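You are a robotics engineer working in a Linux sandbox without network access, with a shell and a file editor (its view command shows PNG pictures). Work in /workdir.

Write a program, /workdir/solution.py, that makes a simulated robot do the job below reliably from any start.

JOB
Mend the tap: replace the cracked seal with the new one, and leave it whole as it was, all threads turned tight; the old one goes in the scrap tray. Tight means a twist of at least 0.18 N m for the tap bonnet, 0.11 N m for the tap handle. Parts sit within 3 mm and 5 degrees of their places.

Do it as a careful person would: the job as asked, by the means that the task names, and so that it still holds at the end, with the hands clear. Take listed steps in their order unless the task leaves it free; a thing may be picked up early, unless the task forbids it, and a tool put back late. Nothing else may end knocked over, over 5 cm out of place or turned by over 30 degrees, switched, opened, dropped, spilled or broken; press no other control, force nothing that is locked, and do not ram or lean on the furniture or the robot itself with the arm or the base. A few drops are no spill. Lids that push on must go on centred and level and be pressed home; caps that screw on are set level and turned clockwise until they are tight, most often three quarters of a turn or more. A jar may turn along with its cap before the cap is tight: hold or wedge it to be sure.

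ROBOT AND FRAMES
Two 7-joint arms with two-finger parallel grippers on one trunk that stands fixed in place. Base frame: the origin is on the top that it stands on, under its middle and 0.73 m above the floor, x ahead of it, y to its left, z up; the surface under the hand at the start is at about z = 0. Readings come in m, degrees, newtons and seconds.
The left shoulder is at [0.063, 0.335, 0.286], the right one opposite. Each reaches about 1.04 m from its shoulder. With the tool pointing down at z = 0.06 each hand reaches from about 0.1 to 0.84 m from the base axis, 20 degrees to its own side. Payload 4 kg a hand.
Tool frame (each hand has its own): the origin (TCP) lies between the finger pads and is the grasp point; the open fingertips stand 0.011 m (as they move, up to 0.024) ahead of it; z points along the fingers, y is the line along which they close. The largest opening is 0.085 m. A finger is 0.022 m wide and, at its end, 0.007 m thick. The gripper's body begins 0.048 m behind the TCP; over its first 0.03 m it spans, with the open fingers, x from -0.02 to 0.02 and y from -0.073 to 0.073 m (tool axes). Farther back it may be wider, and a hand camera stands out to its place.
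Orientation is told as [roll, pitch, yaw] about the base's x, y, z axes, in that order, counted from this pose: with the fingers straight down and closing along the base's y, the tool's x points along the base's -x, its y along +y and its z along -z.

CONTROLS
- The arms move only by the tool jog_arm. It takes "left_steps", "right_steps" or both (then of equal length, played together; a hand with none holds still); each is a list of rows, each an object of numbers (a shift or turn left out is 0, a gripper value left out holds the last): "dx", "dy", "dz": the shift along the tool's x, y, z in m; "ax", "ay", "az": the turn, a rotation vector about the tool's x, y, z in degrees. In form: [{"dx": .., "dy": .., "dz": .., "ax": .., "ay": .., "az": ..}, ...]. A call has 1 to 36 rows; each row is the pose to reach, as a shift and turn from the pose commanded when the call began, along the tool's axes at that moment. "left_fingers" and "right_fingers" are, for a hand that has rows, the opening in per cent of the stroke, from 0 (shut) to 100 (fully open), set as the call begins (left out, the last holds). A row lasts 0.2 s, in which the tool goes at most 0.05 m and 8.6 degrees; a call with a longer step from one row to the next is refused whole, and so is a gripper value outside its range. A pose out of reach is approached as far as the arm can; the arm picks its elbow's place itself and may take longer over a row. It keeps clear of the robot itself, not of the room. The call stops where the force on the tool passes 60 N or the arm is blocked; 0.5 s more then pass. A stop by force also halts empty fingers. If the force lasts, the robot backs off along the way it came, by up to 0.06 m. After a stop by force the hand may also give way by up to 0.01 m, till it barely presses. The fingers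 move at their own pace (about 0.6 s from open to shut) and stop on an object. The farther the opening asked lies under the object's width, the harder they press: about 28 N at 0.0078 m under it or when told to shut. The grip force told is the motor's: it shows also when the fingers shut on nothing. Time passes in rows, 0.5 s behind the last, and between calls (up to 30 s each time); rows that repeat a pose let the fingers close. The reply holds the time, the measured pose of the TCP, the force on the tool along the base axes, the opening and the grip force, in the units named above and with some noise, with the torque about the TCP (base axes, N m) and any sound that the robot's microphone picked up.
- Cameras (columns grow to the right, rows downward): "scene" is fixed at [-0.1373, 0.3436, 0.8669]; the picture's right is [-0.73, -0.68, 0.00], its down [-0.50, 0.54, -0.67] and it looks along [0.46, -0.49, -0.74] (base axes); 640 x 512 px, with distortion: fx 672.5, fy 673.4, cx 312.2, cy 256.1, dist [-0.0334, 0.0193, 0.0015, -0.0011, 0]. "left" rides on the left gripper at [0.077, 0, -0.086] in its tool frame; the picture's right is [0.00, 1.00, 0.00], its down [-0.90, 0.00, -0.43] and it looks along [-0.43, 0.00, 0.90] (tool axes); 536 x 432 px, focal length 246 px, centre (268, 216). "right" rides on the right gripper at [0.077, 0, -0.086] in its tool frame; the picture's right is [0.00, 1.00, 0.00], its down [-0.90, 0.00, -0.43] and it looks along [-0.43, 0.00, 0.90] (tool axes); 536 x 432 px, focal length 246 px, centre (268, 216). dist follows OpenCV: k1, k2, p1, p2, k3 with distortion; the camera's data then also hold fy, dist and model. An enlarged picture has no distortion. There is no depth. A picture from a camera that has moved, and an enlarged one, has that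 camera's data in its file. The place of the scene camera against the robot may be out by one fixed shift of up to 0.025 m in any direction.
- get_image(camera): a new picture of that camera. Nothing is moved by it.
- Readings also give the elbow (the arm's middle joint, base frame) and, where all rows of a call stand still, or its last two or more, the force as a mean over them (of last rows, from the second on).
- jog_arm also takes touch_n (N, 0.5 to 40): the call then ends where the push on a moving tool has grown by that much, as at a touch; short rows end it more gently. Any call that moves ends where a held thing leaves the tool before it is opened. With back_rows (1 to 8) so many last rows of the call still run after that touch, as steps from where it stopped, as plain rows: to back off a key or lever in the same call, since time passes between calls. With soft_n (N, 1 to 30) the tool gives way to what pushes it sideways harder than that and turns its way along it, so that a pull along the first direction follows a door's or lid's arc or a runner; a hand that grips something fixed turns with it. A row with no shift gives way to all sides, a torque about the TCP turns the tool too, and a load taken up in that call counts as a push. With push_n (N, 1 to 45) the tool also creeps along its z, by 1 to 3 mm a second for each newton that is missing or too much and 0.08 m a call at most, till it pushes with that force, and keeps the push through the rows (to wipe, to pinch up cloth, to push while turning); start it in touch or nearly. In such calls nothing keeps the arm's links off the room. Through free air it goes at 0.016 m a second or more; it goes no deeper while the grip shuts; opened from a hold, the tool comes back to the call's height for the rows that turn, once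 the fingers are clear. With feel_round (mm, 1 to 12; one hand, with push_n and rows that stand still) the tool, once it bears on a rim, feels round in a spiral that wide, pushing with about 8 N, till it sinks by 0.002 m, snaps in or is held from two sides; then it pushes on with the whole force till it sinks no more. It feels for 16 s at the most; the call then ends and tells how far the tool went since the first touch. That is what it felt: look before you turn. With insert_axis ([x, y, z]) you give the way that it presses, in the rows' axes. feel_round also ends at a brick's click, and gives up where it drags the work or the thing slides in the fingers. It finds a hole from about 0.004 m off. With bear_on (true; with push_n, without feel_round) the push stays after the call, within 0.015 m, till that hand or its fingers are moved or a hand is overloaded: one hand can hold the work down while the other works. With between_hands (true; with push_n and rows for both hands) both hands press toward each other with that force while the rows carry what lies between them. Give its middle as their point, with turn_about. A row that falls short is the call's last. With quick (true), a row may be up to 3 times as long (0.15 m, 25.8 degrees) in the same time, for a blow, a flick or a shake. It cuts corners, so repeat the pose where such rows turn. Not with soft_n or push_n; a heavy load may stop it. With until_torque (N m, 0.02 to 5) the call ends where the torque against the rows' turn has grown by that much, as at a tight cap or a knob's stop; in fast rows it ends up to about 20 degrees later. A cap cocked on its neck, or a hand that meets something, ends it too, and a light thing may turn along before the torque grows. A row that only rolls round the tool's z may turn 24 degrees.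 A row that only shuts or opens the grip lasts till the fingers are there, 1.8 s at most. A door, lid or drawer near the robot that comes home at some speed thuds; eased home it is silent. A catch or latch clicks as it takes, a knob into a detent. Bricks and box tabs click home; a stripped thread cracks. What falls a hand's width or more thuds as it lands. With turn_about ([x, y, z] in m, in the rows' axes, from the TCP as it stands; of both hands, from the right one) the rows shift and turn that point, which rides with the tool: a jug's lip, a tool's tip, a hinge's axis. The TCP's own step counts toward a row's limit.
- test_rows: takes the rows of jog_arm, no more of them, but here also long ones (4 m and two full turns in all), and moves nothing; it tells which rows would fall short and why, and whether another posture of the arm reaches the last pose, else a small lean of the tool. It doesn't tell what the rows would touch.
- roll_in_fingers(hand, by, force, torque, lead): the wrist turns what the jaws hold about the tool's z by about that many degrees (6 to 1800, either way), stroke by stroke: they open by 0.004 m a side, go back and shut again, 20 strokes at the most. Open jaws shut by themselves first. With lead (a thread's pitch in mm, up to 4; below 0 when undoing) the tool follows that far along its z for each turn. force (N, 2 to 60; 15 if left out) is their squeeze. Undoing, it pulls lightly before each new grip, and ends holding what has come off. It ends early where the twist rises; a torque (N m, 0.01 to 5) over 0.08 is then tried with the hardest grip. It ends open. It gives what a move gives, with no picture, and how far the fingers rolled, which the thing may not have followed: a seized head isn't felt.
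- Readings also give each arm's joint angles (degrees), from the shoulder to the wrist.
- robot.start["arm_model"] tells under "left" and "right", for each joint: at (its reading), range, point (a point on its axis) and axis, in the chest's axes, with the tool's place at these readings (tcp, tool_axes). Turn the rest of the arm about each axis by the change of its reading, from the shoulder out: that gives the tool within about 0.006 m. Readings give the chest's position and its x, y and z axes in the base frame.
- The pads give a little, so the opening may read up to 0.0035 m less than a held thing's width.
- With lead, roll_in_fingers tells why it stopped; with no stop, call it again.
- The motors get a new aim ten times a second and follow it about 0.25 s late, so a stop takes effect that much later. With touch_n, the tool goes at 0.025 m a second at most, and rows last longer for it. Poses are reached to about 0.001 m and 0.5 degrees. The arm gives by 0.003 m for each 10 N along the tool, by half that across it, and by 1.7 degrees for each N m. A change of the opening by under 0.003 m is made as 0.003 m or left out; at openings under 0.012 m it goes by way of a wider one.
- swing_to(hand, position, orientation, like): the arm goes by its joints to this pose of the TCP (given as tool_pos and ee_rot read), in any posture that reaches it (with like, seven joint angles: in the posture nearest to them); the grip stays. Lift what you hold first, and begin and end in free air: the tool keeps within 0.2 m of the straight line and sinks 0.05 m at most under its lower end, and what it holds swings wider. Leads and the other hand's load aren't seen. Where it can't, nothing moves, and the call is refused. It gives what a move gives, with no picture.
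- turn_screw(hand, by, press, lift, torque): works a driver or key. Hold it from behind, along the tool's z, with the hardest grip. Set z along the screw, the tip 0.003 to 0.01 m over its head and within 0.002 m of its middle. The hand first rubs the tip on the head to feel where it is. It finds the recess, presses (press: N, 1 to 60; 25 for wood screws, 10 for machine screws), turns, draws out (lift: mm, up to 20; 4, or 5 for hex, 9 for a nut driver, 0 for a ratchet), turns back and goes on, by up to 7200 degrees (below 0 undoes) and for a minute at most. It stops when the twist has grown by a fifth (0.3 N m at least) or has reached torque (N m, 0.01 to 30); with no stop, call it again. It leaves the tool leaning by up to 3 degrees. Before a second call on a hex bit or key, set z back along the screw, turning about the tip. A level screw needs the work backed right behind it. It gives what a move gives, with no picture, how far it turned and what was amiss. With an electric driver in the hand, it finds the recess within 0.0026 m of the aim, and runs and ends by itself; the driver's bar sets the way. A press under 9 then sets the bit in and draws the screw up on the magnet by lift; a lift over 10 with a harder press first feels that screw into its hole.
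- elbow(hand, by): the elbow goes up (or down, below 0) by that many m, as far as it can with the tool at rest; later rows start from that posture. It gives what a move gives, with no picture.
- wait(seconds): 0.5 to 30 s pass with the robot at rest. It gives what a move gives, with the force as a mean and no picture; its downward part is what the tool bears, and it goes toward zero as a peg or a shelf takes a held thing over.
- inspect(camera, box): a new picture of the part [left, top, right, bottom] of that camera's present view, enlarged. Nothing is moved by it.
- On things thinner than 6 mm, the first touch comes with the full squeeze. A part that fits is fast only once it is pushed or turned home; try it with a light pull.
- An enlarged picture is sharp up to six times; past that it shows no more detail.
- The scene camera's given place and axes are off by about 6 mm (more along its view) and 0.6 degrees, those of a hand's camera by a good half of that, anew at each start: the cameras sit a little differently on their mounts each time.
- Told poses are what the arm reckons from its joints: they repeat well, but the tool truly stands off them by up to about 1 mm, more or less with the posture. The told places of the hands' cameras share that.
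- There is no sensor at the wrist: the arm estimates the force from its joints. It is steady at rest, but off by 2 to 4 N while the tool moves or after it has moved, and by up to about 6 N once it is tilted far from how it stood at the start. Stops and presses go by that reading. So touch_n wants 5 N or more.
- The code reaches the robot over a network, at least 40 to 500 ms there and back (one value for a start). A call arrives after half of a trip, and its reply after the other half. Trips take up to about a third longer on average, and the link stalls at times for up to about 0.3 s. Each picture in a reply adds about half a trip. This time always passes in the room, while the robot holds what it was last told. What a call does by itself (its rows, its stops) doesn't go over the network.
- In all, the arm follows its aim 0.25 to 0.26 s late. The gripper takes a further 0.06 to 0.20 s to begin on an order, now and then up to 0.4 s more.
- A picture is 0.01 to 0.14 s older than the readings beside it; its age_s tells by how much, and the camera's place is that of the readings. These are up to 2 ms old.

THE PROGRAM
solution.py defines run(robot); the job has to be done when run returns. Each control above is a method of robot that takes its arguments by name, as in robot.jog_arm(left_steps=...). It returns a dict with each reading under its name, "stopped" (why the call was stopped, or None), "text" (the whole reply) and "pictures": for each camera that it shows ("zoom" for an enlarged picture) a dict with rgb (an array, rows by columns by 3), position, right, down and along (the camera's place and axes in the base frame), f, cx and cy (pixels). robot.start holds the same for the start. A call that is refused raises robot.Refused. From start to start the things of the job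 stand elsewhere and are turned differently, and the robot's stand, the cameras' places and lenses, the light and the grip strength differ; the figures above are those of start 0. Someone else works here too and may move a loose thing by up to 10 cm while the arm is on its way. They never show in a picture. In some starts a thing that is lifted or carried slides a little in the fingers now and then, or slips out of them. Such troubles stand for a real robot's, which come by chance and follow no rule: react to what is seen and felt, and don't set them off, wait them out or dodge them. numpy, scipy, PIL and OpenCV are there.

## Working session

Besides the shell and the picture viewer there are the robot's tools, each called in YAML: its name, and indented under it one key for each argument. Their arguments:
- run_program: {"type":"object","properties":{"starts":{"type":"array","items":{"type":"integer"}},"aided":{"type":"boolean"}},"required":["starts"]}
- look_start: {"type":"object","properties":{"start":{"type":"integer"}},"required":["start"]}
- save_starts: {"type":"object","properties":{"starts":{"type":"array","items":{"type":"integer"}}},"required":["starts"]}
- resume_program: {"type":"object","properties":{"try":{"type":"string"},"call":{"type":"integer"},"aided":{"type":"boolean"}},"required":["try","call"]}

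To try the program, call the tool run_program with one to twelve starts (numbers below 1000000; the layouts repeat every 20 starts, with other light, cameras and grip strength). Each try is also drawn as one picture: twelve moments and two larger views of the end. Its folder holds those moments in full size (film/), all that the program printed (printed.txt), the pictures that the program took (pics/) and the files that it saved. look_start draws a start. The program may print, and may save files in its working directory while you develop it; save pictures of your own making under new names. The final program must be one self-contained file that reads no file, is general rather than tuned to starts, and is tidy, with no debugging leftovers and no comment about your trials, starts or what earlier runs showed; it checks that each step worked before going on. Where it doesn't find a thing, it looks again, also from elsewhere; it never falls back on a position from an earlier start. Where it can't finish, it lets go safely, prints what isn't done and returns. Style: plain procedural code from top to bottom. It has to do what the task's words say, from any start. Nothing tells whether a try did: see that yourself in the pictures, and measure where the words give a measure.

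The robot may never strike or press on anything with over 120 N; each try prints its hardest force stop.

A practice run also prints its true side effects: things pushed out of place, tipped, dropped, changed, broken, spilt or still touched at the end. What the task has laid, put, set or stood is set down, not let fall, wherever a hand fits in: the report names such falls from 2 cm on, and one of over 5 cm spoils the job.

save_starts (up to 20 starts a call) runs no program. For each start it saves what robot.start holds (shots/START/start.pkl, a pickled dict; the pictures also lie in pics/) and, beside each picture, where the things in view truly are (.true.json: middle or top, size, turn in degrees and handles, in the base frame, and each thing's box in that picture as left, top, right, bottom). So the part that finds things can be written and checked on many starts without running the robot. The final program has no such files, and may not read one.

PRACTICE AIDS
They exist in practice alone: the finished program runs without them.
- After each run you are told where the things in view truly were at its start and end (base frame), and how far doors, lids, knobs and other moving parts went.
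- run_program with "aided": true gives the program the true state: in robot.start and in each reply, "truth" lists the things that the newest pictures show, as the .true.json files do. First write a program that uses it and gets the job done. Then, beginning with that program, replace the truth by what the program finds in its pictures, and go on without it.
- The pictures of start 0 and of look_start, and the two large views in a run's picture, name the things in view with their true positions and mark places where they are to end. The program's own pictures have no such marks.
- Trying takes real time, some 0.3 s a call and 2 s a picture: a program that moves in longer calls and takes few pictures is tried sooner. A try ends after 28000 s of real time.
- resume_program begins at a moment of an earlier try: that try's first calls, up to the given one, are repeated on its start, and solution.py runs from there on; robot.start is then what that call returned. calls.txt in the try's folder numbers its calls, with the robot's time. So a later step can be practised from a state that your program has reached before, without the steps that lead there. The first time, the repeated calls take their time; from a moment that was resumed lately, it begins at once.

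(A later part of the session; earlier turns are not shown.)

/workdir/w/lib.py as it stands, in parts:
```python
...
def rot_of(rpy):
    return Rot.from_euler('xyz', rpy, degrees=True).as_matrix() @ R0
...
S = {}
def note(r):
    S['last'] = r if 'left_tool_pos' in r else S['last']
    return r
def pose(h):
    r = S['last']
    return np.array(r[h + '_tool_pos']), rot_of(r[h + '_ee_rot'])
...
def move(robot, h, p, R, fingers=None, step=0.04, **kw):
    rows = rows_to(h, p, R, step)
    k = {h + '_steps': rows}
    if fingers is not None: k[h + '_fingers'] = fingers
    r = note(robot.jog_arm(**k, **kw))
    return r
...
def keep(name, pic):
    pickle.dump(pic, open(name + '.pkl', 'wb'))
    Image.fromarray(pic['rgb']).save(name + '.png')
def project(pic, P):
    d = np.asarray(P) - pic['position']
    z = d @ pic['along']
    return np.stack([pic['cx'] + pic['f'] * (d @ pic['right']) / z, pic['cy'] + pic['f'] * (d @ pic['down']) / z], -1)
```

```bash
cd /workdir; ls runs/002_start0 runs/002_start0/*/; head -c 5000 runs/002_start0/printed.txt; cat runs/002_start0/calls.txt | cut -c1-200
```

```text
runs/002_start0:
calls.txt
film
film.png
l_side.pkl
l_side.png
l_tap.pkl
l_tap.png
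l_tapz.pkl
l_tapz.png
pics
printed.txt
r_leaf.pkl
r_leaf.png
r_leaf0.pkl
r_leaf0.png
r_leaf1.pkl
r_leaf1.png
r_leaf2.pkl
r_leaf2.png
r_leaf3.pkl
r_leaf3.png
solution.py
z_leaf.pkl
z_leaf.png
z_leaf2.pkl
z_leaf2.png
z_tap.pkl
z_tap.png

runs/002_start0/film/:
00_0s.png
01_0s.png
02_7s.png
03_7s.png
04_7s.png
05_7s.png
06_13s.png
07_13s.png
08_13s.png
09_13s.png
10_13s.png
11_13s.png

runs/002_start0/pics/:
000_left.json
000_left.png
000_right.json
000_right.png
000_scene.json
000_scene.png
001_zoom.json
001_zoom.png
002_zoom.json
002_zoom.png
003_zoom.json
003_zoom.png
005_right.json
005_right.png
006_zoom.json
006_zoom.png
007_zoom.json
007_zoom.png
008_zoom.json
008_zoom.png
009_zoom.json
009_zoom.png
013_left.json
013_left.png
014_zoom.json
014_zoom.png
018_left.json
018_left.png
1.64 times; it has an f, cx and cy of its own
dict_keys(['stopped', 'text', '1.64 times; it has an f, cx and cy of its own', 'truth', 'pictures'])
{'position': array([-0.1373,  0.3436,  0.8669]), 'right': array([-0.732 , -0.6813,  0.    ]), 'down': array([-0.5036,  0.541 , -0.6735]), 'along': array([ 0.4589, -0.493 , -0.7392]), 'f': 1105.4, 'cx': 472.5, 'cy': 374.1, 'age_s': 0.056, 'rgb': (512, 640, 3)}
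{'position': array([ 0.2833, -0.1087,  0.5106]), 'right': array([0.0014, 1.    , 0.0013]), 'down': array([ 0.9019, -0.0018,  0.4319]), 'along': array([ 4.319e-01,  6.000e-04, -9.019e-01]), 'f': 453.7, 'cx': 347.5, 'cy': 143.9, 'age_s': 0.053, 'rgb': (432, 536, 3)}
t: 2.2
left_tool_pos: [0.3361, 0.1694, 0.4592]
left_ee_rot: [0.0, -0.3, -0.1]
left_ft_force: [-0.6, -0.4, 0.5]
left_ft_torque: [0.15, -0.03, -0.01]
left_width: 0.0851
left_finger_force: 0.0
left_joint angles: [29.2, 1.4, -0.9, 77.2, 0.2, 101.2, 150.0]
left_elbow: [0.0721, 0.3299, 0.7061]
right_tool_pos: [0.3601, -0.1693, 0.3297]
right_ee_rot: [0.3, -25.0, -0.1]
right_ft_force: [0.6, 0.8, 0.7]
right_ft_torque: [-0.13, 0.06, 0.05]
right_width: 0.0851
right_finger_force: 0.0
right_joint angles: [36.2, -9.2, -5.6, 116.0, 18.6, 55.4, 130.0]
right_elbow: [0.0079, -0.375, 0.7008]
right joints allow a turn about the tool's z of: [360.0, -50.0]
chest position: [-0.0002, -0.0, 0.2856]
chest axes: [[1.0, 0.0, 0.0], [0.0, 1.0, 0.0], [0.0, 0.0, 1.0]]
dict_keys(['stopped', 'text', 't', 'left_tool_pos', 'left_ee_rot', 'left_ft_force', 'left_ft_torque', 'left_width', 'left_finger_force', 'left_joint angles', 'left_elbow', 'right_tool_pos', 'right_ee_rot', 'right_ft_force', 'right_ft_torque', 'right_width', 'right_finger_force', 'right_joint angles', 'right_elbow', "right joints allow a turn about the tool's z of", 'chest position', 'chest axes', 'truth', 'pictures']) dict_keys([])
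t: 6.7
left_tool_pos: [0.3196, 0.1301, 0.2391]
left_ee_rot: [0.2, -0.1, -0.2]
left_ft_force: [-2.0, 1.3, -1.8]
left_ft_torque: [-0.26, -0.07, -0.19]
left_width: 0.0851
left_finger_force: 0.1
left_joint angles: [32.1, 7.5, -6.1, 111.9, 1.2, 60.6, 141.4]
left_elbow: [0.1088, 0.3061, 0.7031]
right_tool_pos: [0.2993, -0.3, 0.4007]
right_ee_rot: [-0.1, 0.1, 0.2]
right_ft_force: [0.7, 0.6, 1.0]
right_ft_torque: [-0.19, 0.1, 0.03]
right_width: 0.0851
right_finger_force: 0.1
right_joint angles: [30.8, -11.1, 18.2, 98.6, 3.5, 92.0, 167.4]
right_elbow: [-0.0051, -0.375, 0.6991]
left joints allow a turn about the tool's z of: [30.0, -320.0]
chest position: [-0.0002, -0.0, 0.2856]
chest axes: [[1.0, 0.0, 0.0], [0.0, 1.0, 0.0], [0.0, 0.0, 1.0]]
t: 11.3
left_tool_pos: [0.3205, 0.2404, 0.2608]
left_ee_rot: [0.1, -0.5, -89.6]
left_ft_force: [-1.4, -0.2, -0.6]
left_ft_torque: [-0.04, -0.23, -0.15]
left_width: 0.0851
left_finger_force: 0.0
left_joint angles: [-34.8, 60.0, -122.7, 115.6, 48.2, 101.3, 175.2]
left_elbow: [0.3479, 0.5491, 0.501]
right_tool_pos: [0.2993, -0.3, 0.4007]
right_ee_rot: [-0.1, 0.1, 0.2]
right_ft_force: [0.6, 0.4, 1.2]
right_ft_torque: [-0.17, 0.08, 0.03]
right_width: 0.0851
right_finger_force: 0.1
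right_joint angles: [30.8, -11.1, 18.2, 98.6, 3.5, 92.0, 167.4]
right_elbow: [-0.0049, -0.376, 0.6989]
left joints allow a turn about the tool's z of: [10.0, -360.0]
chest position: [-0.0002, -0.0, 0.2856]
chest axes: [[1.0, 0.0, 0.0], [0.0, 1.0, 0.0], [0.0, 0.0, 1.0]]
t: 13.0
left_tool_pos: [0.3184, 0.2103, 0.1196]
left_ee_rot: [-0.5, -35.0, -89.5]
left_ft_force: [-2.5, 1.0, 1.6]
left_ft_torque: [0.13, -0.1, 0.13]
left_width: 0.0851
left_finger_force: 0.0
left_joint angles: [-42.2, 109.2, -134.5, 137.3, 71.9, 98.8, 175.3]
left_elbow: [0.3451, 0.6099, 0.152]
right_tool_pos: [0.2993, -0.2999, 0.4007]
right_ee_rot: [-0.1, 0.1, 0.2]
right_ft_force: [0.7, 0.5, 1.0]
right_ft_torque: [-0.21, 0.0, -0.02]
right_width: 0.0851
right_finger_force: 0.1
right_joint angles: [30.8, -11.1, 18.2, 98.6, 3.5, 92.0, 167.4]
right_elbow: [-0.0049, -0.376, 0.6989]
left joints allow a turn about the tool's z of: [0.0, -360.0]
chest position: [-0.0002, -0.0, 0.2856]
chest axes: [[1.0, 0.0, 0.0], [0.0, 1.0, 0.0], [0.0, 0.0, 1.0]]
Traceback (most recent call last):
  File "solution.py", line 59, in run
    q = robot.inspect(camera='left', box=[int(p[0]-60),int(p[1]-60),int(p[0]+60),int(p[1]+60)]); keep('l_sidez%d'%i, q['pictures']['zoom'])
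Refused: 439 is not a number from 0 to 432
1 0.1 s inspect
2 0.4 s inspect
3 0.6 s inspect
4 2.2 s jog_arm
5 2.3 s get_image
6 2.5 s inspect
7 2.8 s inspect
8 3.0 s inspect
9 3.2 s inspect
10 4.9 s jog_arm
11 6.7 s jog_arm
12 6.8 s get_image
13 7.0 s inspect
14 11.3 s jog_arm
15 13.0 s jog_arm
16 13.0 s get_image
```

```bash
cd /workdir; cat > w/mont.py <<'EOF'
import sys
from PIL import Image
out=sys.argv[1]; cols=int(sys.argv[2]); fs=sys.argv[3:]
ims=[Image.open(f).convert('RGB') for f in fs]
w=max(i.width for i in ims); h=max(i.height for i in ims)
W=Image.new('RGB',(w*cols,h*((len(ims)+cols-1)//cols)))
for k,i in enumerate(ims): W.paste(i,(w*(k%cols),h*(k//cols)))
W.save(out)
EOF
cd runs/002_start0; for i in 0 1 2 3; do python3 -c "
from PIL import Image
Image.open('r_leaf$i.png').rotate(180).save('rr$i.png')"; done; python3 ../../w/mont.py ../../w/m.png 2 rr3.png rr2.png rr1.png rr0.png; python3 ../../w/mont.py ../../w/m2.png 2 z_tap.png l_tap.png l_tapz.png l_side.png
```

```text
(no output)
```

View /workdir/w/m.png

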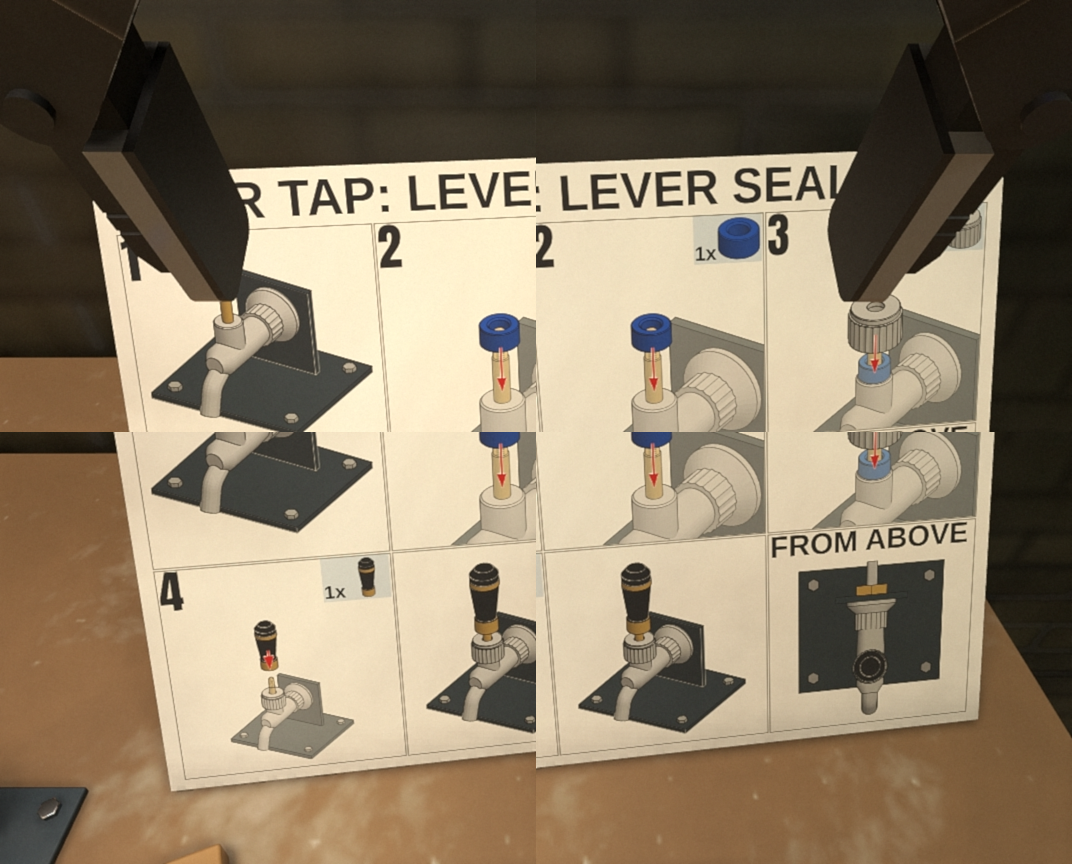

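View /workdir/w/m2.png

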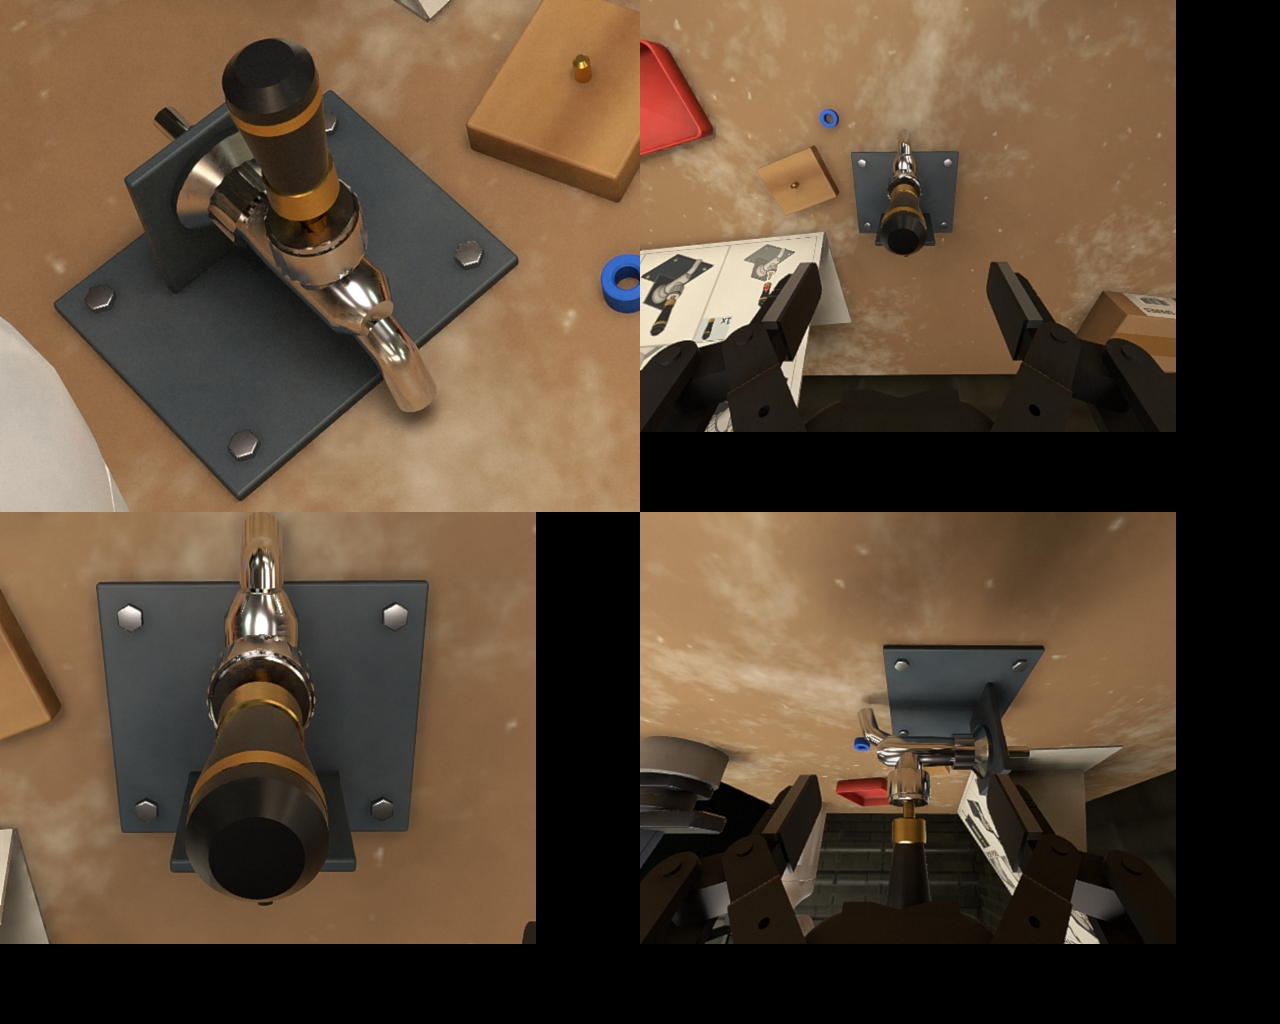

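```bash
cd /workdir; cat >> w/lib.py <<'EOF'
def zoom(robot, cam, P, half, name=None):
    pic = S.get('pic_' + cam)
    p, R = pose(cam)
    c = p + R @ np.array([0.077, 0, -0.086])
    fake = dict(position=c, right=R @ np.array([0, 1., 0]), down=R @ np.array([-0.902, 0, -0.432]), along=R @ np.array([-0.432, 0, 0.902]), f=245.5, cx=268, cy=216)
    u, v = project(fake, P)
    hw, hh = half * 536 / 432, half
    u = np.clip(u, hw, 536 - hw); v = np.clip(v, hh, 432 - hh)
    r = robot.inspect(camera=cam, box=[int(u - hw), int(v - hh), int(u + hw), int(v + hh)])
    z = r['pictures']['zoom']
    z['tool'] = pose(cam)
    if name: keep(name, z)
    S['truth'] = r.get('truth')
    return z
def exact(robot, h, p, R, fingers=None, n=3, tol=0.0003, **kw):
    r = move(robot, h, p, R, fingers, **kw)
    for i in range(n):
        q, Ra = pose(h)
        e = np.linalg.norm(q - p); a = np.degrees(Rot.from_matrix(Ra.T @ R).magnitude())
        print('  err', np.round((q - p) * 1000, 1), round(a, 2))
        if e < tol and a < 0.25: break
        r = move(robot, h, p, R)
    return r
def say(r, h, tag=''):
    extra = [l for l in r['text'].split('\n') if not l.startswith(('left', 'right', 'chest', 't:'))]
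    print(tag, 't', r.get('t'), r.get(h + '_tool_pos'), r.get(h + '_ee_rot'), 'F', r.get(h + '_ft_force'), 'T', r.get(h + '_ft_torque'), 'w', r.get(h + '_width'), r.get(h + '_finger_force'), 'J', r.get(h + '_joint angles'), '|', r['stopped'], extra)
    return r
def truth(r, names=('tap handle', 'tap bonnet', 'cracked seal', 'new seal')):
    t = r.get('truth') if isinstance(r, dict) else r
    if isinstance(t, dict): t = t['things']
    for x in t or []:
        if x['name'] in names: print('   TRUE', x['name'], x.get('centre'), x['size'], x['yaw'], x.get('tilt'), x.get('foot_top_z'))
def grip(robot, h, pct, n=4):
    return note(robot.jog_arm(**{h + '_steps': [{}] * n, h + '_fingers': pct}))
EOF
cat > w/e2.py <<'EOF'
def run(robot):
    note(robot.start); h='left'
    T=np.array([0.32,0.13,0])
    move(robot, 'right', [0.30,-0.30,0.40], rot_of([0,0,0]))
    say(exact(robot, h, T+[0,0,0.23], rot_of([0,0,45]), fingers=60),h)
    zoom(robot,h,T+[0,0,0.17],60,'a0')
    say(exact(robot, h, T+[0,0,0.178], rot_of([0,0,45])),h)
    zoom(robot,h,T+[0,0,0.17],90,'a1')
    say(grip(robot,h,30),h,'grip')
    zoom(robot,h,T+[0,0,0.17],90,'a2')
    for i in range(6):
        r=say(note(robot.roll_in_fingers(hand=h,by=-360,force=30,lead=-1.5)),h,'roll')
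        zoom(robot,h,T+[0,0,0.13],70,'b%d'%i); truth(S['truth'])
        if r[h+'_finger_force']>5: break
EOF
cat w/lib.py w/e2.py > solution.py
```

```text
(no output)
```

run_program:
  starts: [0]
  aided: true

```text
start 0: the program ran to its end; ended at 266 s after 25 calls; force stops 0; side effects: none; picture: runs/003_start0/film.png
truly, at the start (base frame, m): new seal middle [0.259, 0.038, 0.006], turned -177.0 degrees; tap bonnet middle [0.32, 0.13, 0.089], turned -90.0 degrees; tap handle middle [0.32, 0.13, 0.154], turned -90.0 degrees; drip scrap top [0.244, -0.181, 0.004], turned -76.0 degrees; leaflet middle [0.535, -0.191, 0.133], turned -84.0 degrees; handle rest middle [0.338, -0.011, 0.017], turned -69.0 degrees; scrap tray middle [0.244, -0.181, 0.013], turned -76.0 degrees
truly, at the end (base frame, m): new seal middle [0.259, 0.038, 0.006], turned -177.0 degrees; tap bonnet middle [0.32, 0.13, 0.089], turned -90.0 degrees; tap handle middle [0.32, 0.13, 0.161], turned -86.0 degrees; drip scrap top [0.244, -0.181, 0.004], turned -76.0 degrees; handle rest middle [0.338, -0.011, 0.017], turned -69.0 degrees; scrap tray middle [0.244, -0.181, 0.013], turned -76.0 degrees; leaflet middle [0.535, -0.191, 0.133], turned -84.0 degrees
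0.011] -177.0 0 [0.0, 0.011]
   TRUE tap bonnet [0.32, 0.13, 0.089] [0.035, 0.035, 0.023] -90.0 0 [0.078, 0.101]
   TRUE tap handle [0.32, 0.13, 0.155] [0.031, 0.031, 0.079] -90.0 0 [0.115, 0.194]
roll t 94.2 [0.3196, 0.1292, 0.1806] [-0.4, 0.2, -136.0] F [-1.5, 0.6, -0.5] T [0.01, -0.1, -0.08] w 0.0451 0.1 J [91.2, 22.8, 70.6, 119.8, -25.9, 55.5, -50.7] | None ['fingers rolled: -360.0', 'strokes: 4']
   TRUE new seal [0.259, 0.038, 0.006] [0.021, 0.021, 0.011] -177.0 0 [0.0, 0.011]
   TRUE tap bonnet [0.32, 0.13, 0.089] [0.035, 0.035, 0.023] -90.0 0 [0.078, 0.101]
   TRUE tap handle [0.32, 0.13, 0.156] [0.031, 0.031, 0.079] -90.0 0 [0.117, 0.196]
roll t 136.4 [0.3202, 0.1296, 0.1819] [-1.2, 0.4, -135.5] F [-1.6, -0.8, -1.2] T [0.3, -0.12, -0.11] w 0.0451 0.1 J [90.2, 22.6, 69.0, 119.0, -24.5, 56.1, -52.7] | None ['fingers rolled: -360.0', 'strokes: 4']
   TRUE new seal [0.259, 0.038, 0.006] [0.021, 0.021, 0.011] -177.0 0 [0.0, 0.011]
   TRUE tap bonnet [0.32, 0.13, 0.089] [0.035, 0.035, 0.023] -90.0 0 [0.078, 0.101]
   TRUE tap handle [0.32, 0.13, 0.157] [0.031, 0.031, 0.079] -90.0 0 [0.118, 0.197]
roll t 179.4 [0.3202, 0.1297, 0.1834] [-1.1, 0.1, -134.8] F [-2.8, 0.7, -0.4] T [-0.03, -0.18, -0.19] w 0.0451 0.0 J [88.8, 21.3, 66.8, 118.8, -23.2, 55.8, -54.8] | None ['fingers rolled: -360.0', 'strokes: 4']
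   TRUE new seal [0.259, 0.038, 0.006] [0.021, 0.021, 0.011] -177.0 0 [0.0, 0.011]
   TRUE tap bonnet [0.32, 0.13, 0.089] [0.035, 0.035, 0.023] -90.0 0 [0.078, 0.101]
   TRUE tap handle [0.32, 0.13, 0.159] [0.031, 0.031, 0.079] -89.0 0 [0.119, 0.198]
roll t 223.0 [0.3203, 0.1296, 0.1854] [-0.9, -0.3, -134.5] F [-1.7, 0.1, -1.8] T [0.0, -0.28, -0.09] w 0.0451 0.0 J [88.0, 20.4, 65.7, 118.8, -22.6, 55.7, -55.8] | None ['fingers rolled: -360.0', 'strokes: 4']
   TRUE new seal [0.259, 0.038, 0.006] [0.021, 0.021, 0.011] -177.0 0 [0.0, 0.011]
   TRUE tap bonnet [0.32, 0.13, 0.089] [0.035, 0.035, 0.023] -90.0 0 [0.078, 0.101]
   TRUE tap handle [0.32, 0.13, 0.16] [0.031, 0.031, 0.079] -87.0 0 [0.12, 0.199]
roll t 266.3 [0.3197, 0.1288, 0.1871] [-0.9, -0.2, -134.3] F [-2.1, 1.0, -0.7] T [-0.11, -0.22, -0.1] w 0.0451 0.0 J [87.4, 19.5, 64.0, 118.6, -21.2, 55.5, -57.8] | None ['fingers rolled: -360.0', 'strokes: 4']
   TRUE new seal [0.259, 0.038, 0.006] [0.021, 0.021, 0.011] -177.0 0 [0.0, 0.011]
   TRUE tap bonnet [0.32, 0.13, 0.089] [0.035, 0.035, 0.023] -90.0 0 [0.078, 0.101]
   TRUE tap handle [0.32, 0.13, 0.161] [0.031, 0.031, 0.079] -86.0 0 [0.122, 0.201]
```

```bash
cd /workdir; head -c 3000 runs/003_start0/printed.txt; cd runs/003_start0;  python3 ../../w/mont.py ../../w/m.png 3 a0.png a1.png a2.png b0.png b3.png b5.png
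```

```text
  err [-0.6  0.3 -0.1] 0.22
  err [0.9 0.3 0.5] 0.14
  err [ 0.  -0.5 -0.1] 0.14
 t 6.6 [0.3198, 0.1298, 0.2303] [-0.1, -0.4, 45.0] F [-1.6, 0.1, -1.4] T [-0.03, -0.09, -0.12] w 0.0512 0.0 J [33.6, 8.1, -4.7, 113.1, 1.2, 58.7, 96.1] | None []
  err [-0.5  0.4 -1.4] 0.41
  err [ 0.1 -0.3  0.2] 0.14
  err [ 0.1 -0.3  0.3] 0.14
 t 10.1 [0.3203, 0.1311, 0.1782] [-0.1, 0.1, 45.0] F [-1.3, 0.5, -2.7] T [-0.14, -0.23, -0.22] w 0.0512 0.1 J [32.9, 12.8, -5.0, 118.8, 1.3, 48.3, 96.4] | None []
grip t 12.1 [0.3213, 0.1298, 0.1785] [-0.3, 0.1, 45.0] F [1.2, -2.4, -2.9] T [-0.13, 0.03, -0.25] w 0.0305 16.5 J [32.9, 12.8, -5.0, 118.7, 1.4, 48.3, 96.3] | None []
roll t 49.2 [0.3206, 0.1294, 0.1793] [-0.3, 0.4, -135.8] F [-1.3, -1.0, -0.4] T [0.19, 0.06, -0.34] w 0.0451 0.0 J [68.3, 14.2, 37.1, 119.3, -10.6, 50.0, -69.3] | None ['fingers rolled: -360.0', 'strokes: 4']
   TRUE new seal [0.259, 0.038, 0.006] [0.021, 0.021, 0.011] -177.0 0 [0.0, 0.011]
   TRUE tap bonnet [0.32, 0.13, 0.089] [0.035, 0.035, 0.023] -90.0 0 [0.078, 0.101]
   TRUE tap handle [0.32, 0.13, 0.155] [0.031, 0.031, 0.079] -90.0 0 [0.115, 0.194]
roll t 94.2 [0.3196, 0.1292, 0.1806] [-0.4, 0.2, -136.0] F [-1.5, 0.6, -0.5] T [0.01, -0.1, -0.08] w 0.0451 0.1 J [91.2, 22.8, 70.6, 119.8, -25.9, 55.5, -50.7] | None ['fingers rolled: -360.0', 'strokes: 4']
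   TRUE new seal [0.259, 0.038, 0.006] [0.021, 0.021, 0.011] -177.0 0 [0.0, 0.011]
   TRUE tap bonnet [0.32, 0.13, 0.089] [0.035, 0.035, 0.023] -90.0 0 [0.078, 0.101]
   TRUE tap handle [0.32, 0.13, 0.156] [0.031, 0.031, 0.079] -90.0 0 [0.117, 0.196]
roll t 136.4 [0.3202, 0.1296, 0.1819] [-1.2, 0.4, -135.5] F [-1.6, -0.8, -1.2] T [0.3, -0.12, -0.11] w 0.0451 0.1 J [90.2, 22.6, 69.0, 119.0, -24.5, 56.1, -52.7] | None ['fingers rolled: -360.0', 'strokes: 4']
   TRUE new seal [0.259, 0.038, 0.006] [0.021, 0.021, 0.011] -177.0 0 [0.0, 0.011]
   TRUE tap bonnet [0.32, 0.13, 0.089] [0.035, 0.035, 0.023] -90.0 0 [0.078, 0.101]
   TRUE tap handle [0.32, 0.13, 0.157] [0.031, 0.031, 0.079] -90.0 0 [0.118, 0.197]
roll t 179.4 [0.3202, 0.1297, 0.1834] [-1.1, 0.1, -134.8] F [-2.8, 0.7, -0.4] T [-0.03, -0.18, -0.19] w 0.0451 0.0 J [88.8, 21.3, 66.8, 118.8, -23.2, 55.8, -54.8] | None ['fingers rolled: -360.0', 'strokes: 4']
   TRUE new seal [0.259, 0.038, 0.006] [0.021, 0.021, 0.011] -177.0 0 [0.0, 0.011]
   TRUE tap bonnet [0.32, 0.13, 0.089] [0.035, 0.035, 0.023] -90.0 0 [0.078, 0.101]
   TRUE tap handle [0.32, 0.13, 0.159] [0.031, 0.031, 0.079] -89.0 0 [0.119, 0.198]
roll t 223.0 [0.3203, 0.1296, 0.1854] [-0.9, -0.3, -134.5] F [-1.7, 0.1, -1.8] T [0.0, -0.28, -0.09] w 0.0451 0.0 J [88.0, 20.4, 65.7, 118.8, -22.6, 55.7, -55.8] | None ['fingers rolled: -360.0', 'strokes: 4']
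   TRUE new seal [0.259, 0.038, 0.006] [0.021, 0.021, 0.011] -177.0 0 [0.0, 0.011]
   TRUE tap bonnet [0.32, 0.13, 0.089] [0.035, 0.035, 0.023] -90.0 0 [0.078, 0.101]
   TRUE tap handle [0.32, 0.13, 0.16] [0.031, 0.031, 0.079] -87.0 0 [0.12, 0.199]
roll t 266.3 [0.3197, 0.1288, 0.1871] [-0.
```

View /workdir/w/m.png

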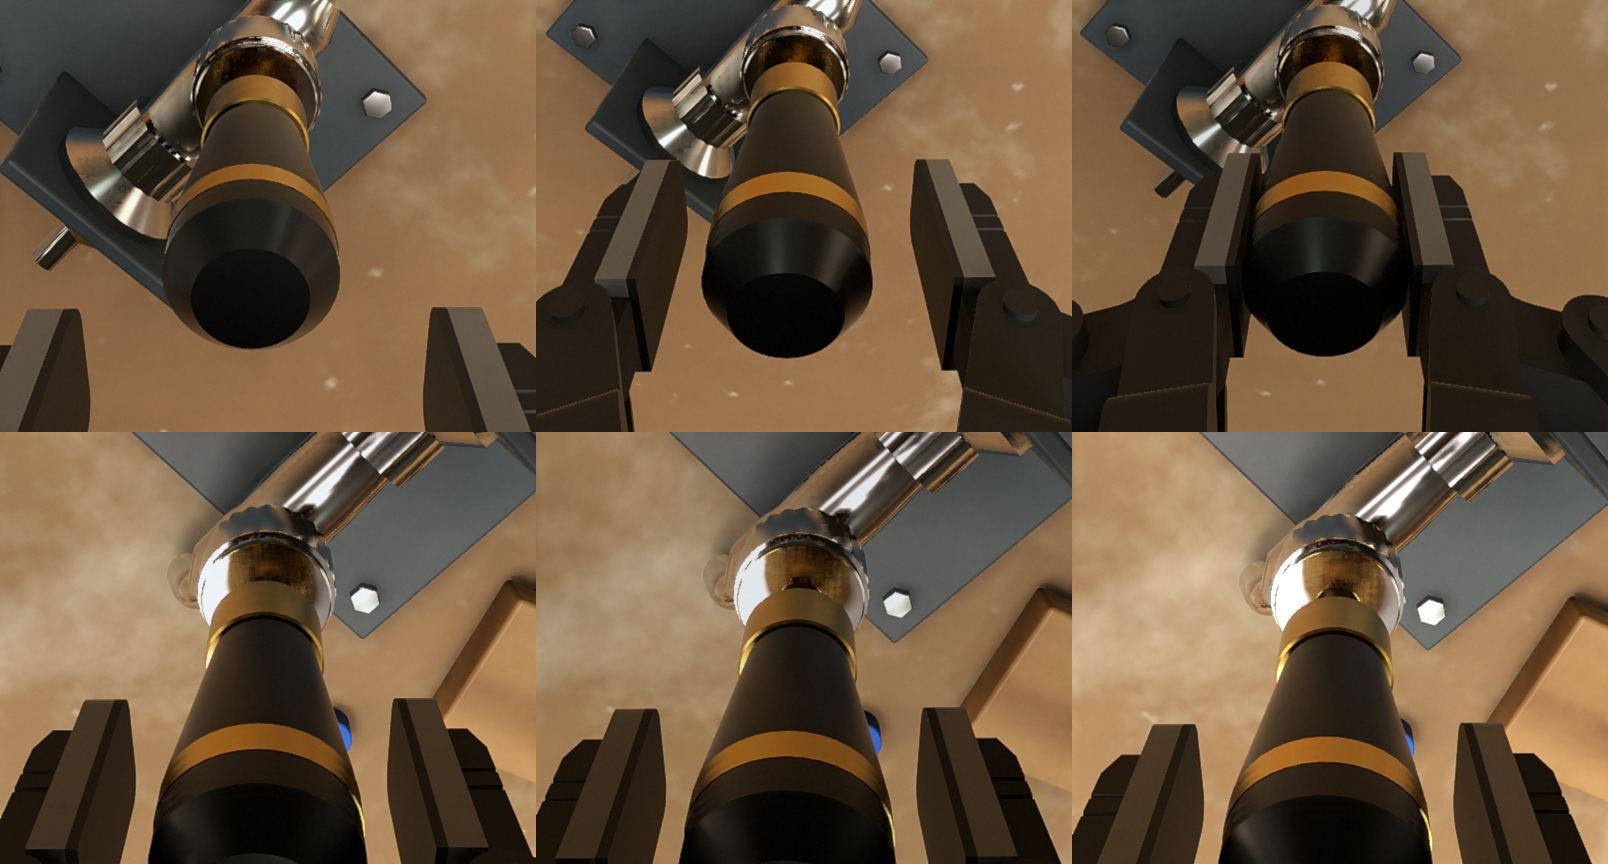

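View /workdir/runs/003_start0/film.png

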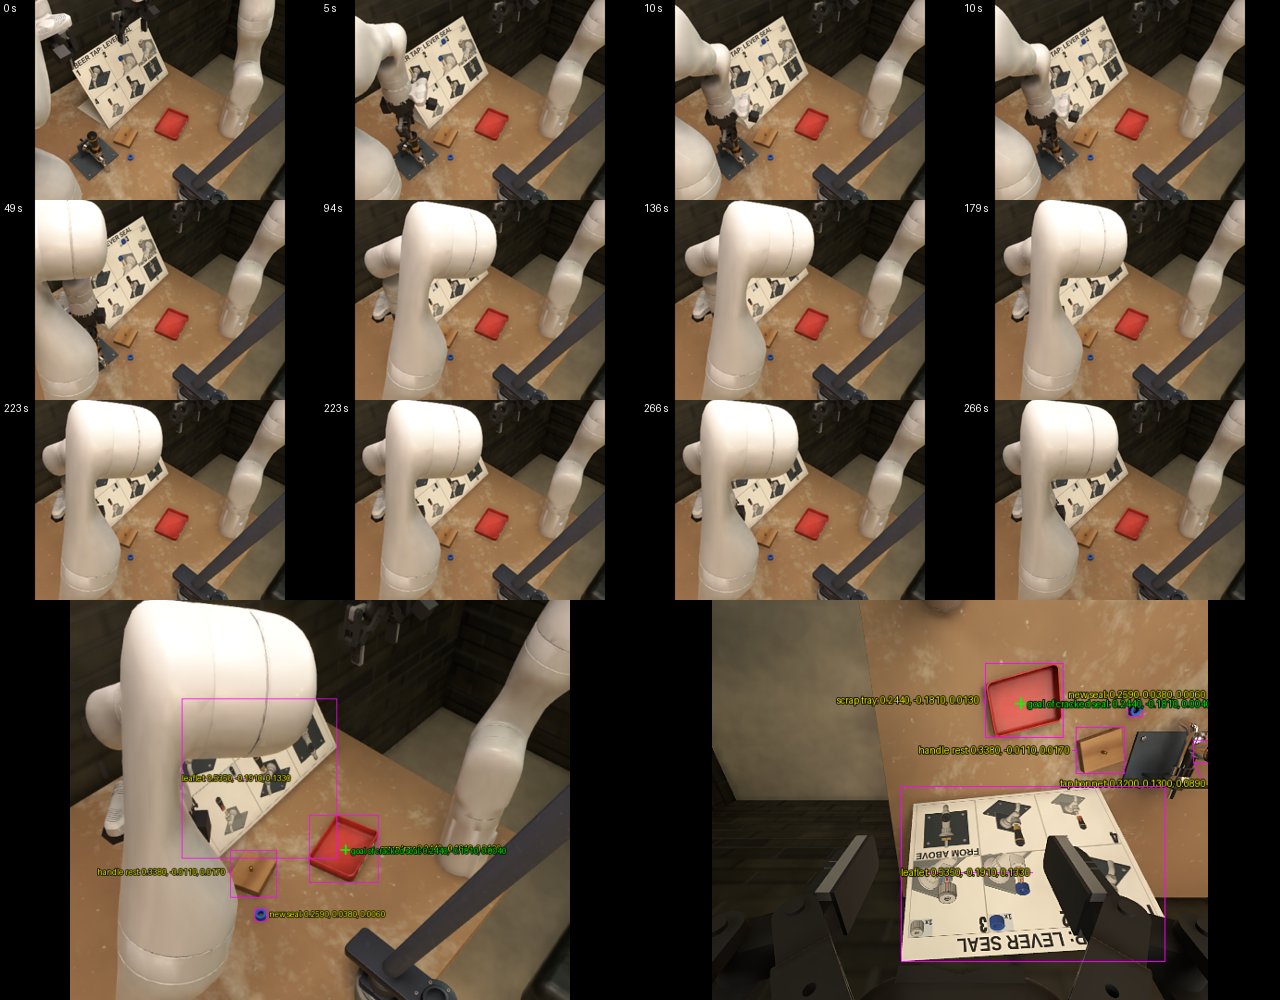

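```bash
cd /workdir; cat runs/003_start0/calls.txt | tail -4; cat > w/e3.py <<'EOF'
def run(robot):
    note(robot.start); h='left'
    if 'left_tool_pos' not in robot.start: note(robot.wait(seconds=0.5))
    T=np.array([0.32,0.13,0])
    for i in range(6):
        r=say(note(robot.roll_in_fingers(hand=h,by=-360,force=30,lead=-1.25)),h,'roll')
        zoom(robot,h,T+[0,0,0.13],70,'b%d'%i); truth(S['truth'],['tap handle'])
        if r[h+'_finger_force']>5: break
    p,R=pose(h)
    say(move(robot,h,p+[0,0,0.03],R,step=0.003,touch_n=8),h,'lift')
    zoom(robot,h,T+[0,0,0.13],70,'c'); truth(S['truth'])
    z=robot.inspect(camera='right',box=[440,80,536,160]); keep('d',z['pictures']['zoom'])
EOF
sed -i "s/    S\['last'\] = r if 'left_tool_pos' in r else S\['last'\]/    if 'left_tool_pos' in r: S['last'] = r/" w/lib.py
cat w/lib.py w/e3.py > solution.py
```

```text
22 223.0 s roll_in_fingers
23 223.0 s inspect
24 266.3 s roll_in_fingers
25 266.4 s inspect
```

resume_program:
  try: "003_start0"
  call: 24
  aided: true

```text
start 0: the program ran to its end; ended at 528 s after 15 calls; force stops 0; side effects: none; picture: runs/004_start0/film.png
truly, at the start (base frame, m): new seal middle [0.259, 0.038, 0.006], turned -177.0 degrees; tap bonnet middle [0.32, 0.13, 0.089], turned -90.0 degrees; tap handle middle [0.32, 0.13, 0.154], turned -90.0 degrees; drip scrap top [0.244, -0.181, 0.004], turned -76.0 degrees; leaflet middle [0.535, -0.191, 0.133], turned -84.0 degrees; handle rest middle [0.338, -0.011, 0.017], turned -69.0 degrees; scrap tray middle [0.244, -0.181, 0.013], turned -76.0 degrees
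truly, at the end (base frame, m): new seal middle [0.259, 0.038, 0.006], turned -177.0 degrees; tap bonnet middle [0.32, 0.13, 0.089], turned -90.0 degrees; tap handle middle [0.32, 0.13, 0.161], turned -87.0 degrees; drip scrap top [0.244, -0.181, 0.004], turned -76.0 degrees; handle rest middle [0.338, -0.011, 0.017], turned -69.0 degrees; scrap tray middle [0.244, -0.181, 0.013], turned -76.0 degrees; leaflet middle [0.535, -0.191, 0.133], turned -84.0 degrees
 t 344.1 [0.3204, 0.1301, 0.1896] [0.1, -1.0, -113.8] F [-1.4, 0.4, -0.1] T [-0.04, -0.14, -0.09] w 0.0451 0.1 J [94.6, 24.6, 78.3, 119.6, -29.7, 58.8, -67.2] | it turns too hard, or the strokes slip, at about 0.73 N m ['fingers rolled: -152.0', 'strokes: 5', 'stopped: it turns too hard, or the strokes slip, at about 0.73 N m']
   TRUE tap handle [0.32, 0.13, 0.161] [0.031, 0.031, 0.079] -87.0 0 [0.122, 0.201]
roll t 408.0 [0.3198, 0.129, 0.1931] [0.6, -0.5, -131.8] F [-1.5, 1.2, 0.1] T [-0.05, -0.08, -0.08] w 0.0456 0.0 J [88.9, 17.6, 65.3, 119.2, -20.5, 54.6, -60.8] | it turns too hard, or the strokes slip, at about 0.72 N m ['fingers rolled: -321.0', 'strokes: 8', 'stopped: it turns too hard, or the strokes slip, at about 0.72 N m']
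   TRUE tap handle [0.32, 0.13, 0.161] [0.031, 0.031, 0.079] -86.0 0 [0.122, 0.201]
roll t 446.3 [0.3201, 0.1295, 0.1943] [0.5, 0.5, -139.8] F [-1.8, 0.8, -0.6] T [-0.2, 0.03, -0.15] w 0.0465 0.0 J [84.8, 15.2, 57.7, 119.0, -15.7, 53.2, -58.8] | it turns too hard, or the strokes slip, at about 0.71 N m ['fingers rolled: -151.0', 'strokes: 5', 'stopped: it turns too hard, or the strokes slip, at about 0.71 N m']
   TRUE tap handle [0.32, 0.13, 0.161] [0.031, 0.031, 0.079] -86.0 0 [0.122, 0.201]
roll t 485.7 [0.3204, 0.1299, 0.1948] [0.4, 0.4, -125.9] F [-1.1, 0.2, -1.5] T [0.14, -0.24, -0.06] w 0.0456 0.0 J [91.4, 18.6, 68.2, 118.9, -20.7, 55.3, -66.4] | it turns too hard, or the strokes slip, at about 0.72 N m ['fingers rolled: -173.0', 'strokes: 5', 'stopped: it turns too hard, or the strokes slip, at about 0.72 N m']
   TRUE tap handle [0.32, 0.13, 0.161] [0.031, 0.031, 0.079] -86.0 0 [0.122, 0.201]
roll t 525.3 [0.3201, 0.1297, 0.1954] [0.2, 0.3, -104.7] F [-2.2, 1.3, -1.4] T [-0.01, -0.17, -0.19] w 0.0456 0.0 J [99.0, 31.1, 88.1, 118.7, -34.6, 64.4, -70.1] | it turns too hard, or the strokes slip, at about 0.71 N m ['fingers rolled: -151.0', 'strokes: 5', 'stopped: it turns too hard, or the strokes slip, at about 0.71 N m']
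   TRUE tap handle [0.32, 0.13, 0.161] [0.031, 0.031, 0.079] -87.0 0 [0.122, 0.201]
lift t 528.1 [0.3199, 0.1299, 0.2255] [0.2, 0.3, -104.7] F [-1.3, 0.5, -1.4] T [-0.03, 0.1, -0.04] w 0.0456 0.1 J [102.6, 29.1, 92.4, 115.4, -31.1, 68.8, -73.0] | None []
   TRUE new seal [0.259, 0.038, 0.006] [0.021, 0.021, 0.011] -177.0 0 [0.0, 0.011]
   TRUE tap bonnet [0.32, 0.13, 0.089] [0.035, 0.035, 0.023] -90.0 0 [0.078, 0.101]
   TRUE tap handle [0.32, 0.13, 0.161] [0.031, 0.031, 0.079] -87.0 0 [0.122, 0.201]
```

```bash
cd /workdir; cat runs/004*/printed.txt
```

```text
roll t 305.4 [0.3208, 0.1301, 0.1884] [-0.6, -0.6, -115.7] F [-0.5, -0.6, 0.6] T [0.21, 0.13, 0.03] w 0.0451 0.1 J [86.8, 18.9, 63.9, 118.7, -21.4, 55.3, -75.7] | it turns too hard, or the strokes slip, at about 0.73 N m ['fingers rolled: -162.0', 'strokes: 5', 'stopped: it turns too hard, or the strokes slip, at about 0.73 N m']
   TRUE tap handle [0.32, 0.13, 0.161] [0.031, 0.031, 0.079] -87.0 0 [0.122, 0.201]
roll t 344.1 [0.3204, 0.1301, 0.1896] [0.1, -1.0, -113.8] F [-1.4, 0.4, -0.1] T [-0.04, -0.14, -0.09] w 0.0451 0.1 J [94.6, 24.6, 78.3, 119.6, -29.7, 58.8, -67.2] | it turns too hard, or the strokes slip, at about 0.73 N m ['fingers rolled: -152.0', 'strokes: 5', 'stopped: it turns too hard, or the strokes slip, at about 0.73 N m']
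   TRUE tap handle [0.32, 0.13, 0.161] [0.031, 0.031, 0.079] -87.0 0 [0.122, 0.201]
roll t 408.0 [0.3198, 0.129, 0.1931] [0.6, -0.5, -131.8] F [-1.5, 1.2, 0.1] T [-0.05, -0.08, -0.08] w 0.0456 0.0 J [88.9, 17.6, 65.3, 119.2, -20.5, 54.6, -60.8] | it turns too hard, or the strokes slip, at about 0.72 N m ['fingers rolled: -321.0', 'strokes: 8', 'stopped: it turns too hard, or the strokes slip, at about 0.72 N m']
   TRUE tap handle [0.32, 0.13, 0.161] [0.031, 0.031, 0.079] -86.0 0 [0.122, 0.201]
roll t 446.3 [0.3201, 0.1295, 0.1943] [0.5, 0.5, -139.8] F [-1.8, 0.8, -0.6] T [-0.2, 0.03, -0.15] w 0.0465 0.0 J [84.8, 15.2, 57.7, 119.0, -15.7, 53.2, -58.8] | it turns too hard, or the strokes slip, at about 0.71 N m ['fingers rolled: -151.0', 'strokes: 5', 'stopped: it turns too hard, or the strokes slip, at about 0.71 N m']
   TRUE tap handle [0.32, 0.13, 0.161] [0.031, 0.031, 0.079] -86.0 0 [0.122, 0.201]
roll t 485.7 [0.3204, 0.1299, 0.1948] [0.4, 0.4, -125.9] F [-1.1, 0.2, -1.5] T [0.14, -0.24, -0.06] w 0.0456 0.0 J [91.4, 18.6, 68.2, 118.9, -20.7, 55.3, -66.4] | it turns too hard, or the strokes slip, at about 0.72 N m ['fingers rolled: -173.0', 'strokes: 5', 'stopped: it turns too hard, or the strokes slip, at about 0.72 N m']
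   TRUE tap handle [0.32, 0.13, 0.161] [0.031, 0.031, 0.079] -86.0 0 [0.122, 0.201]
roll t 525.3 [0.3201, 0.1297, 0.1954] [0.2, 0.3, -104.7] F [-2.2, 1.3, -1.4] T [-0.01, -0.17, -0.19] w 0.0456 0.0 J [99.0, 31.1, 88.1, 118.7, -34.6, 64.4, -70.1] | it turns too hard, or the strokes slip, at about 0.71 N m ['fingers rolled: -151.0', 'strokes: 5', 'stopped: it turns too hard, or the strokes slip, at about 0.71 N m']
   TRUE tap handle [0.32, 0.13, 0.161] [0.031, 0.031, 0.079] -87.0 0 [0.122, 0.201]
lift t 528.1 [0.3199, 0.1299, 0.2255] [0.2, 0.3, -104.7] F [-1.3, 0.5, -1.4] T [-0.03, 0.1, -0.04] w 0.0456 0.1 J [102.6, 29.1, 92.4, 115.4, -31.1, 68.8, -73.0] | None []
   TRUE new seal [0.259, 0.038, 0.006] [0.021, 0.021, 0.011] -177.0 0 [0.0, 0.011]
   TRUE tap bonnet [0.32, 0.13, 0.089] [0.035, 0.035, 0.023] -90.0 0 [0.078, 0.101]
   TRUE tap handle [0.32, 0.13, 0.161] [0.031, 0.031, 0.079] -87.0 0 [0.122, 0.201]
```

```bash
cd /workdir/runs/004_start0; cat calls.txt | tail -18; python3 ../../w/mont.py ../../w/m.png 2 b0.png b5.png c.png d.png
```

```text
22 223.0 s roll_in_fingers
23 223.0 s inspect
24 266.3 s roll_in_fingers
25 305.4 s roll_in_fingers
26 305.5 s inspect
27 344.1 s roll_in_fingers
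28 344.2 s inspect
29 408.0 s roll_in_fingers
30 408.1 s inspect
31 446.3 s roll_in_fingers
32 446.3 s inspect
33 485.7 s roll_in_fingers
34 485.8 s inspect
35 525.3 s roll_in_fingers
36 525.3 s inspect
37 528.1 s jog_arm
38 528.1 s inspect
39 528.4 s inspect
```

View /workdir/w/m.png

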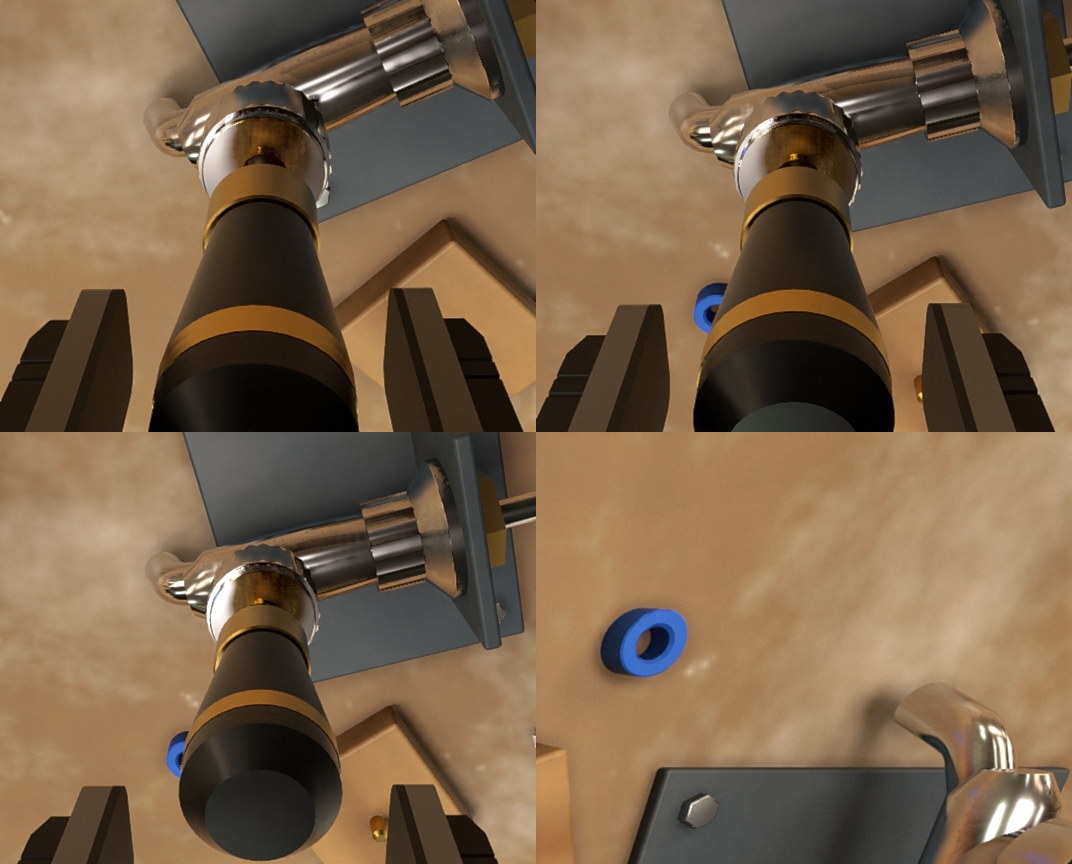

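```bash
cd /workdir; cat > w/e4.py <<'EOF'
def run(robot):
    note(robot.start); h='left'
    if 'left_tool_pos' not in robot.start: note(robot.wait(seconds=0.5))
    T=np.array([0.32,0.13,0])
    say(grip(robot,h,25),h,'grip')
    for i in range(8):
        r=say(note(robot.jog_arm(left_steps=[{'dz':-0.001},{'dz':-0.001},{'dz':-0.001}])),h,'pull')
        truth(robot.get_image(camera='left'),['tap handle'])
        if abs(r['left_ft_force'][2])>18: break
    p,R=pose(h)
    if abs(r['left_ft_force'][2])<10:
        say(move(robot,h,p+[0,0,0.04],R,step=0.003,touch_n=8),h,'lift')
    zoom(robot,h,T+[0,0,0.13],70,'c'); truth(S['truth'])
EOF
cat w/lib.py w/e4.py > solution.py
```

```text
(no output)
```

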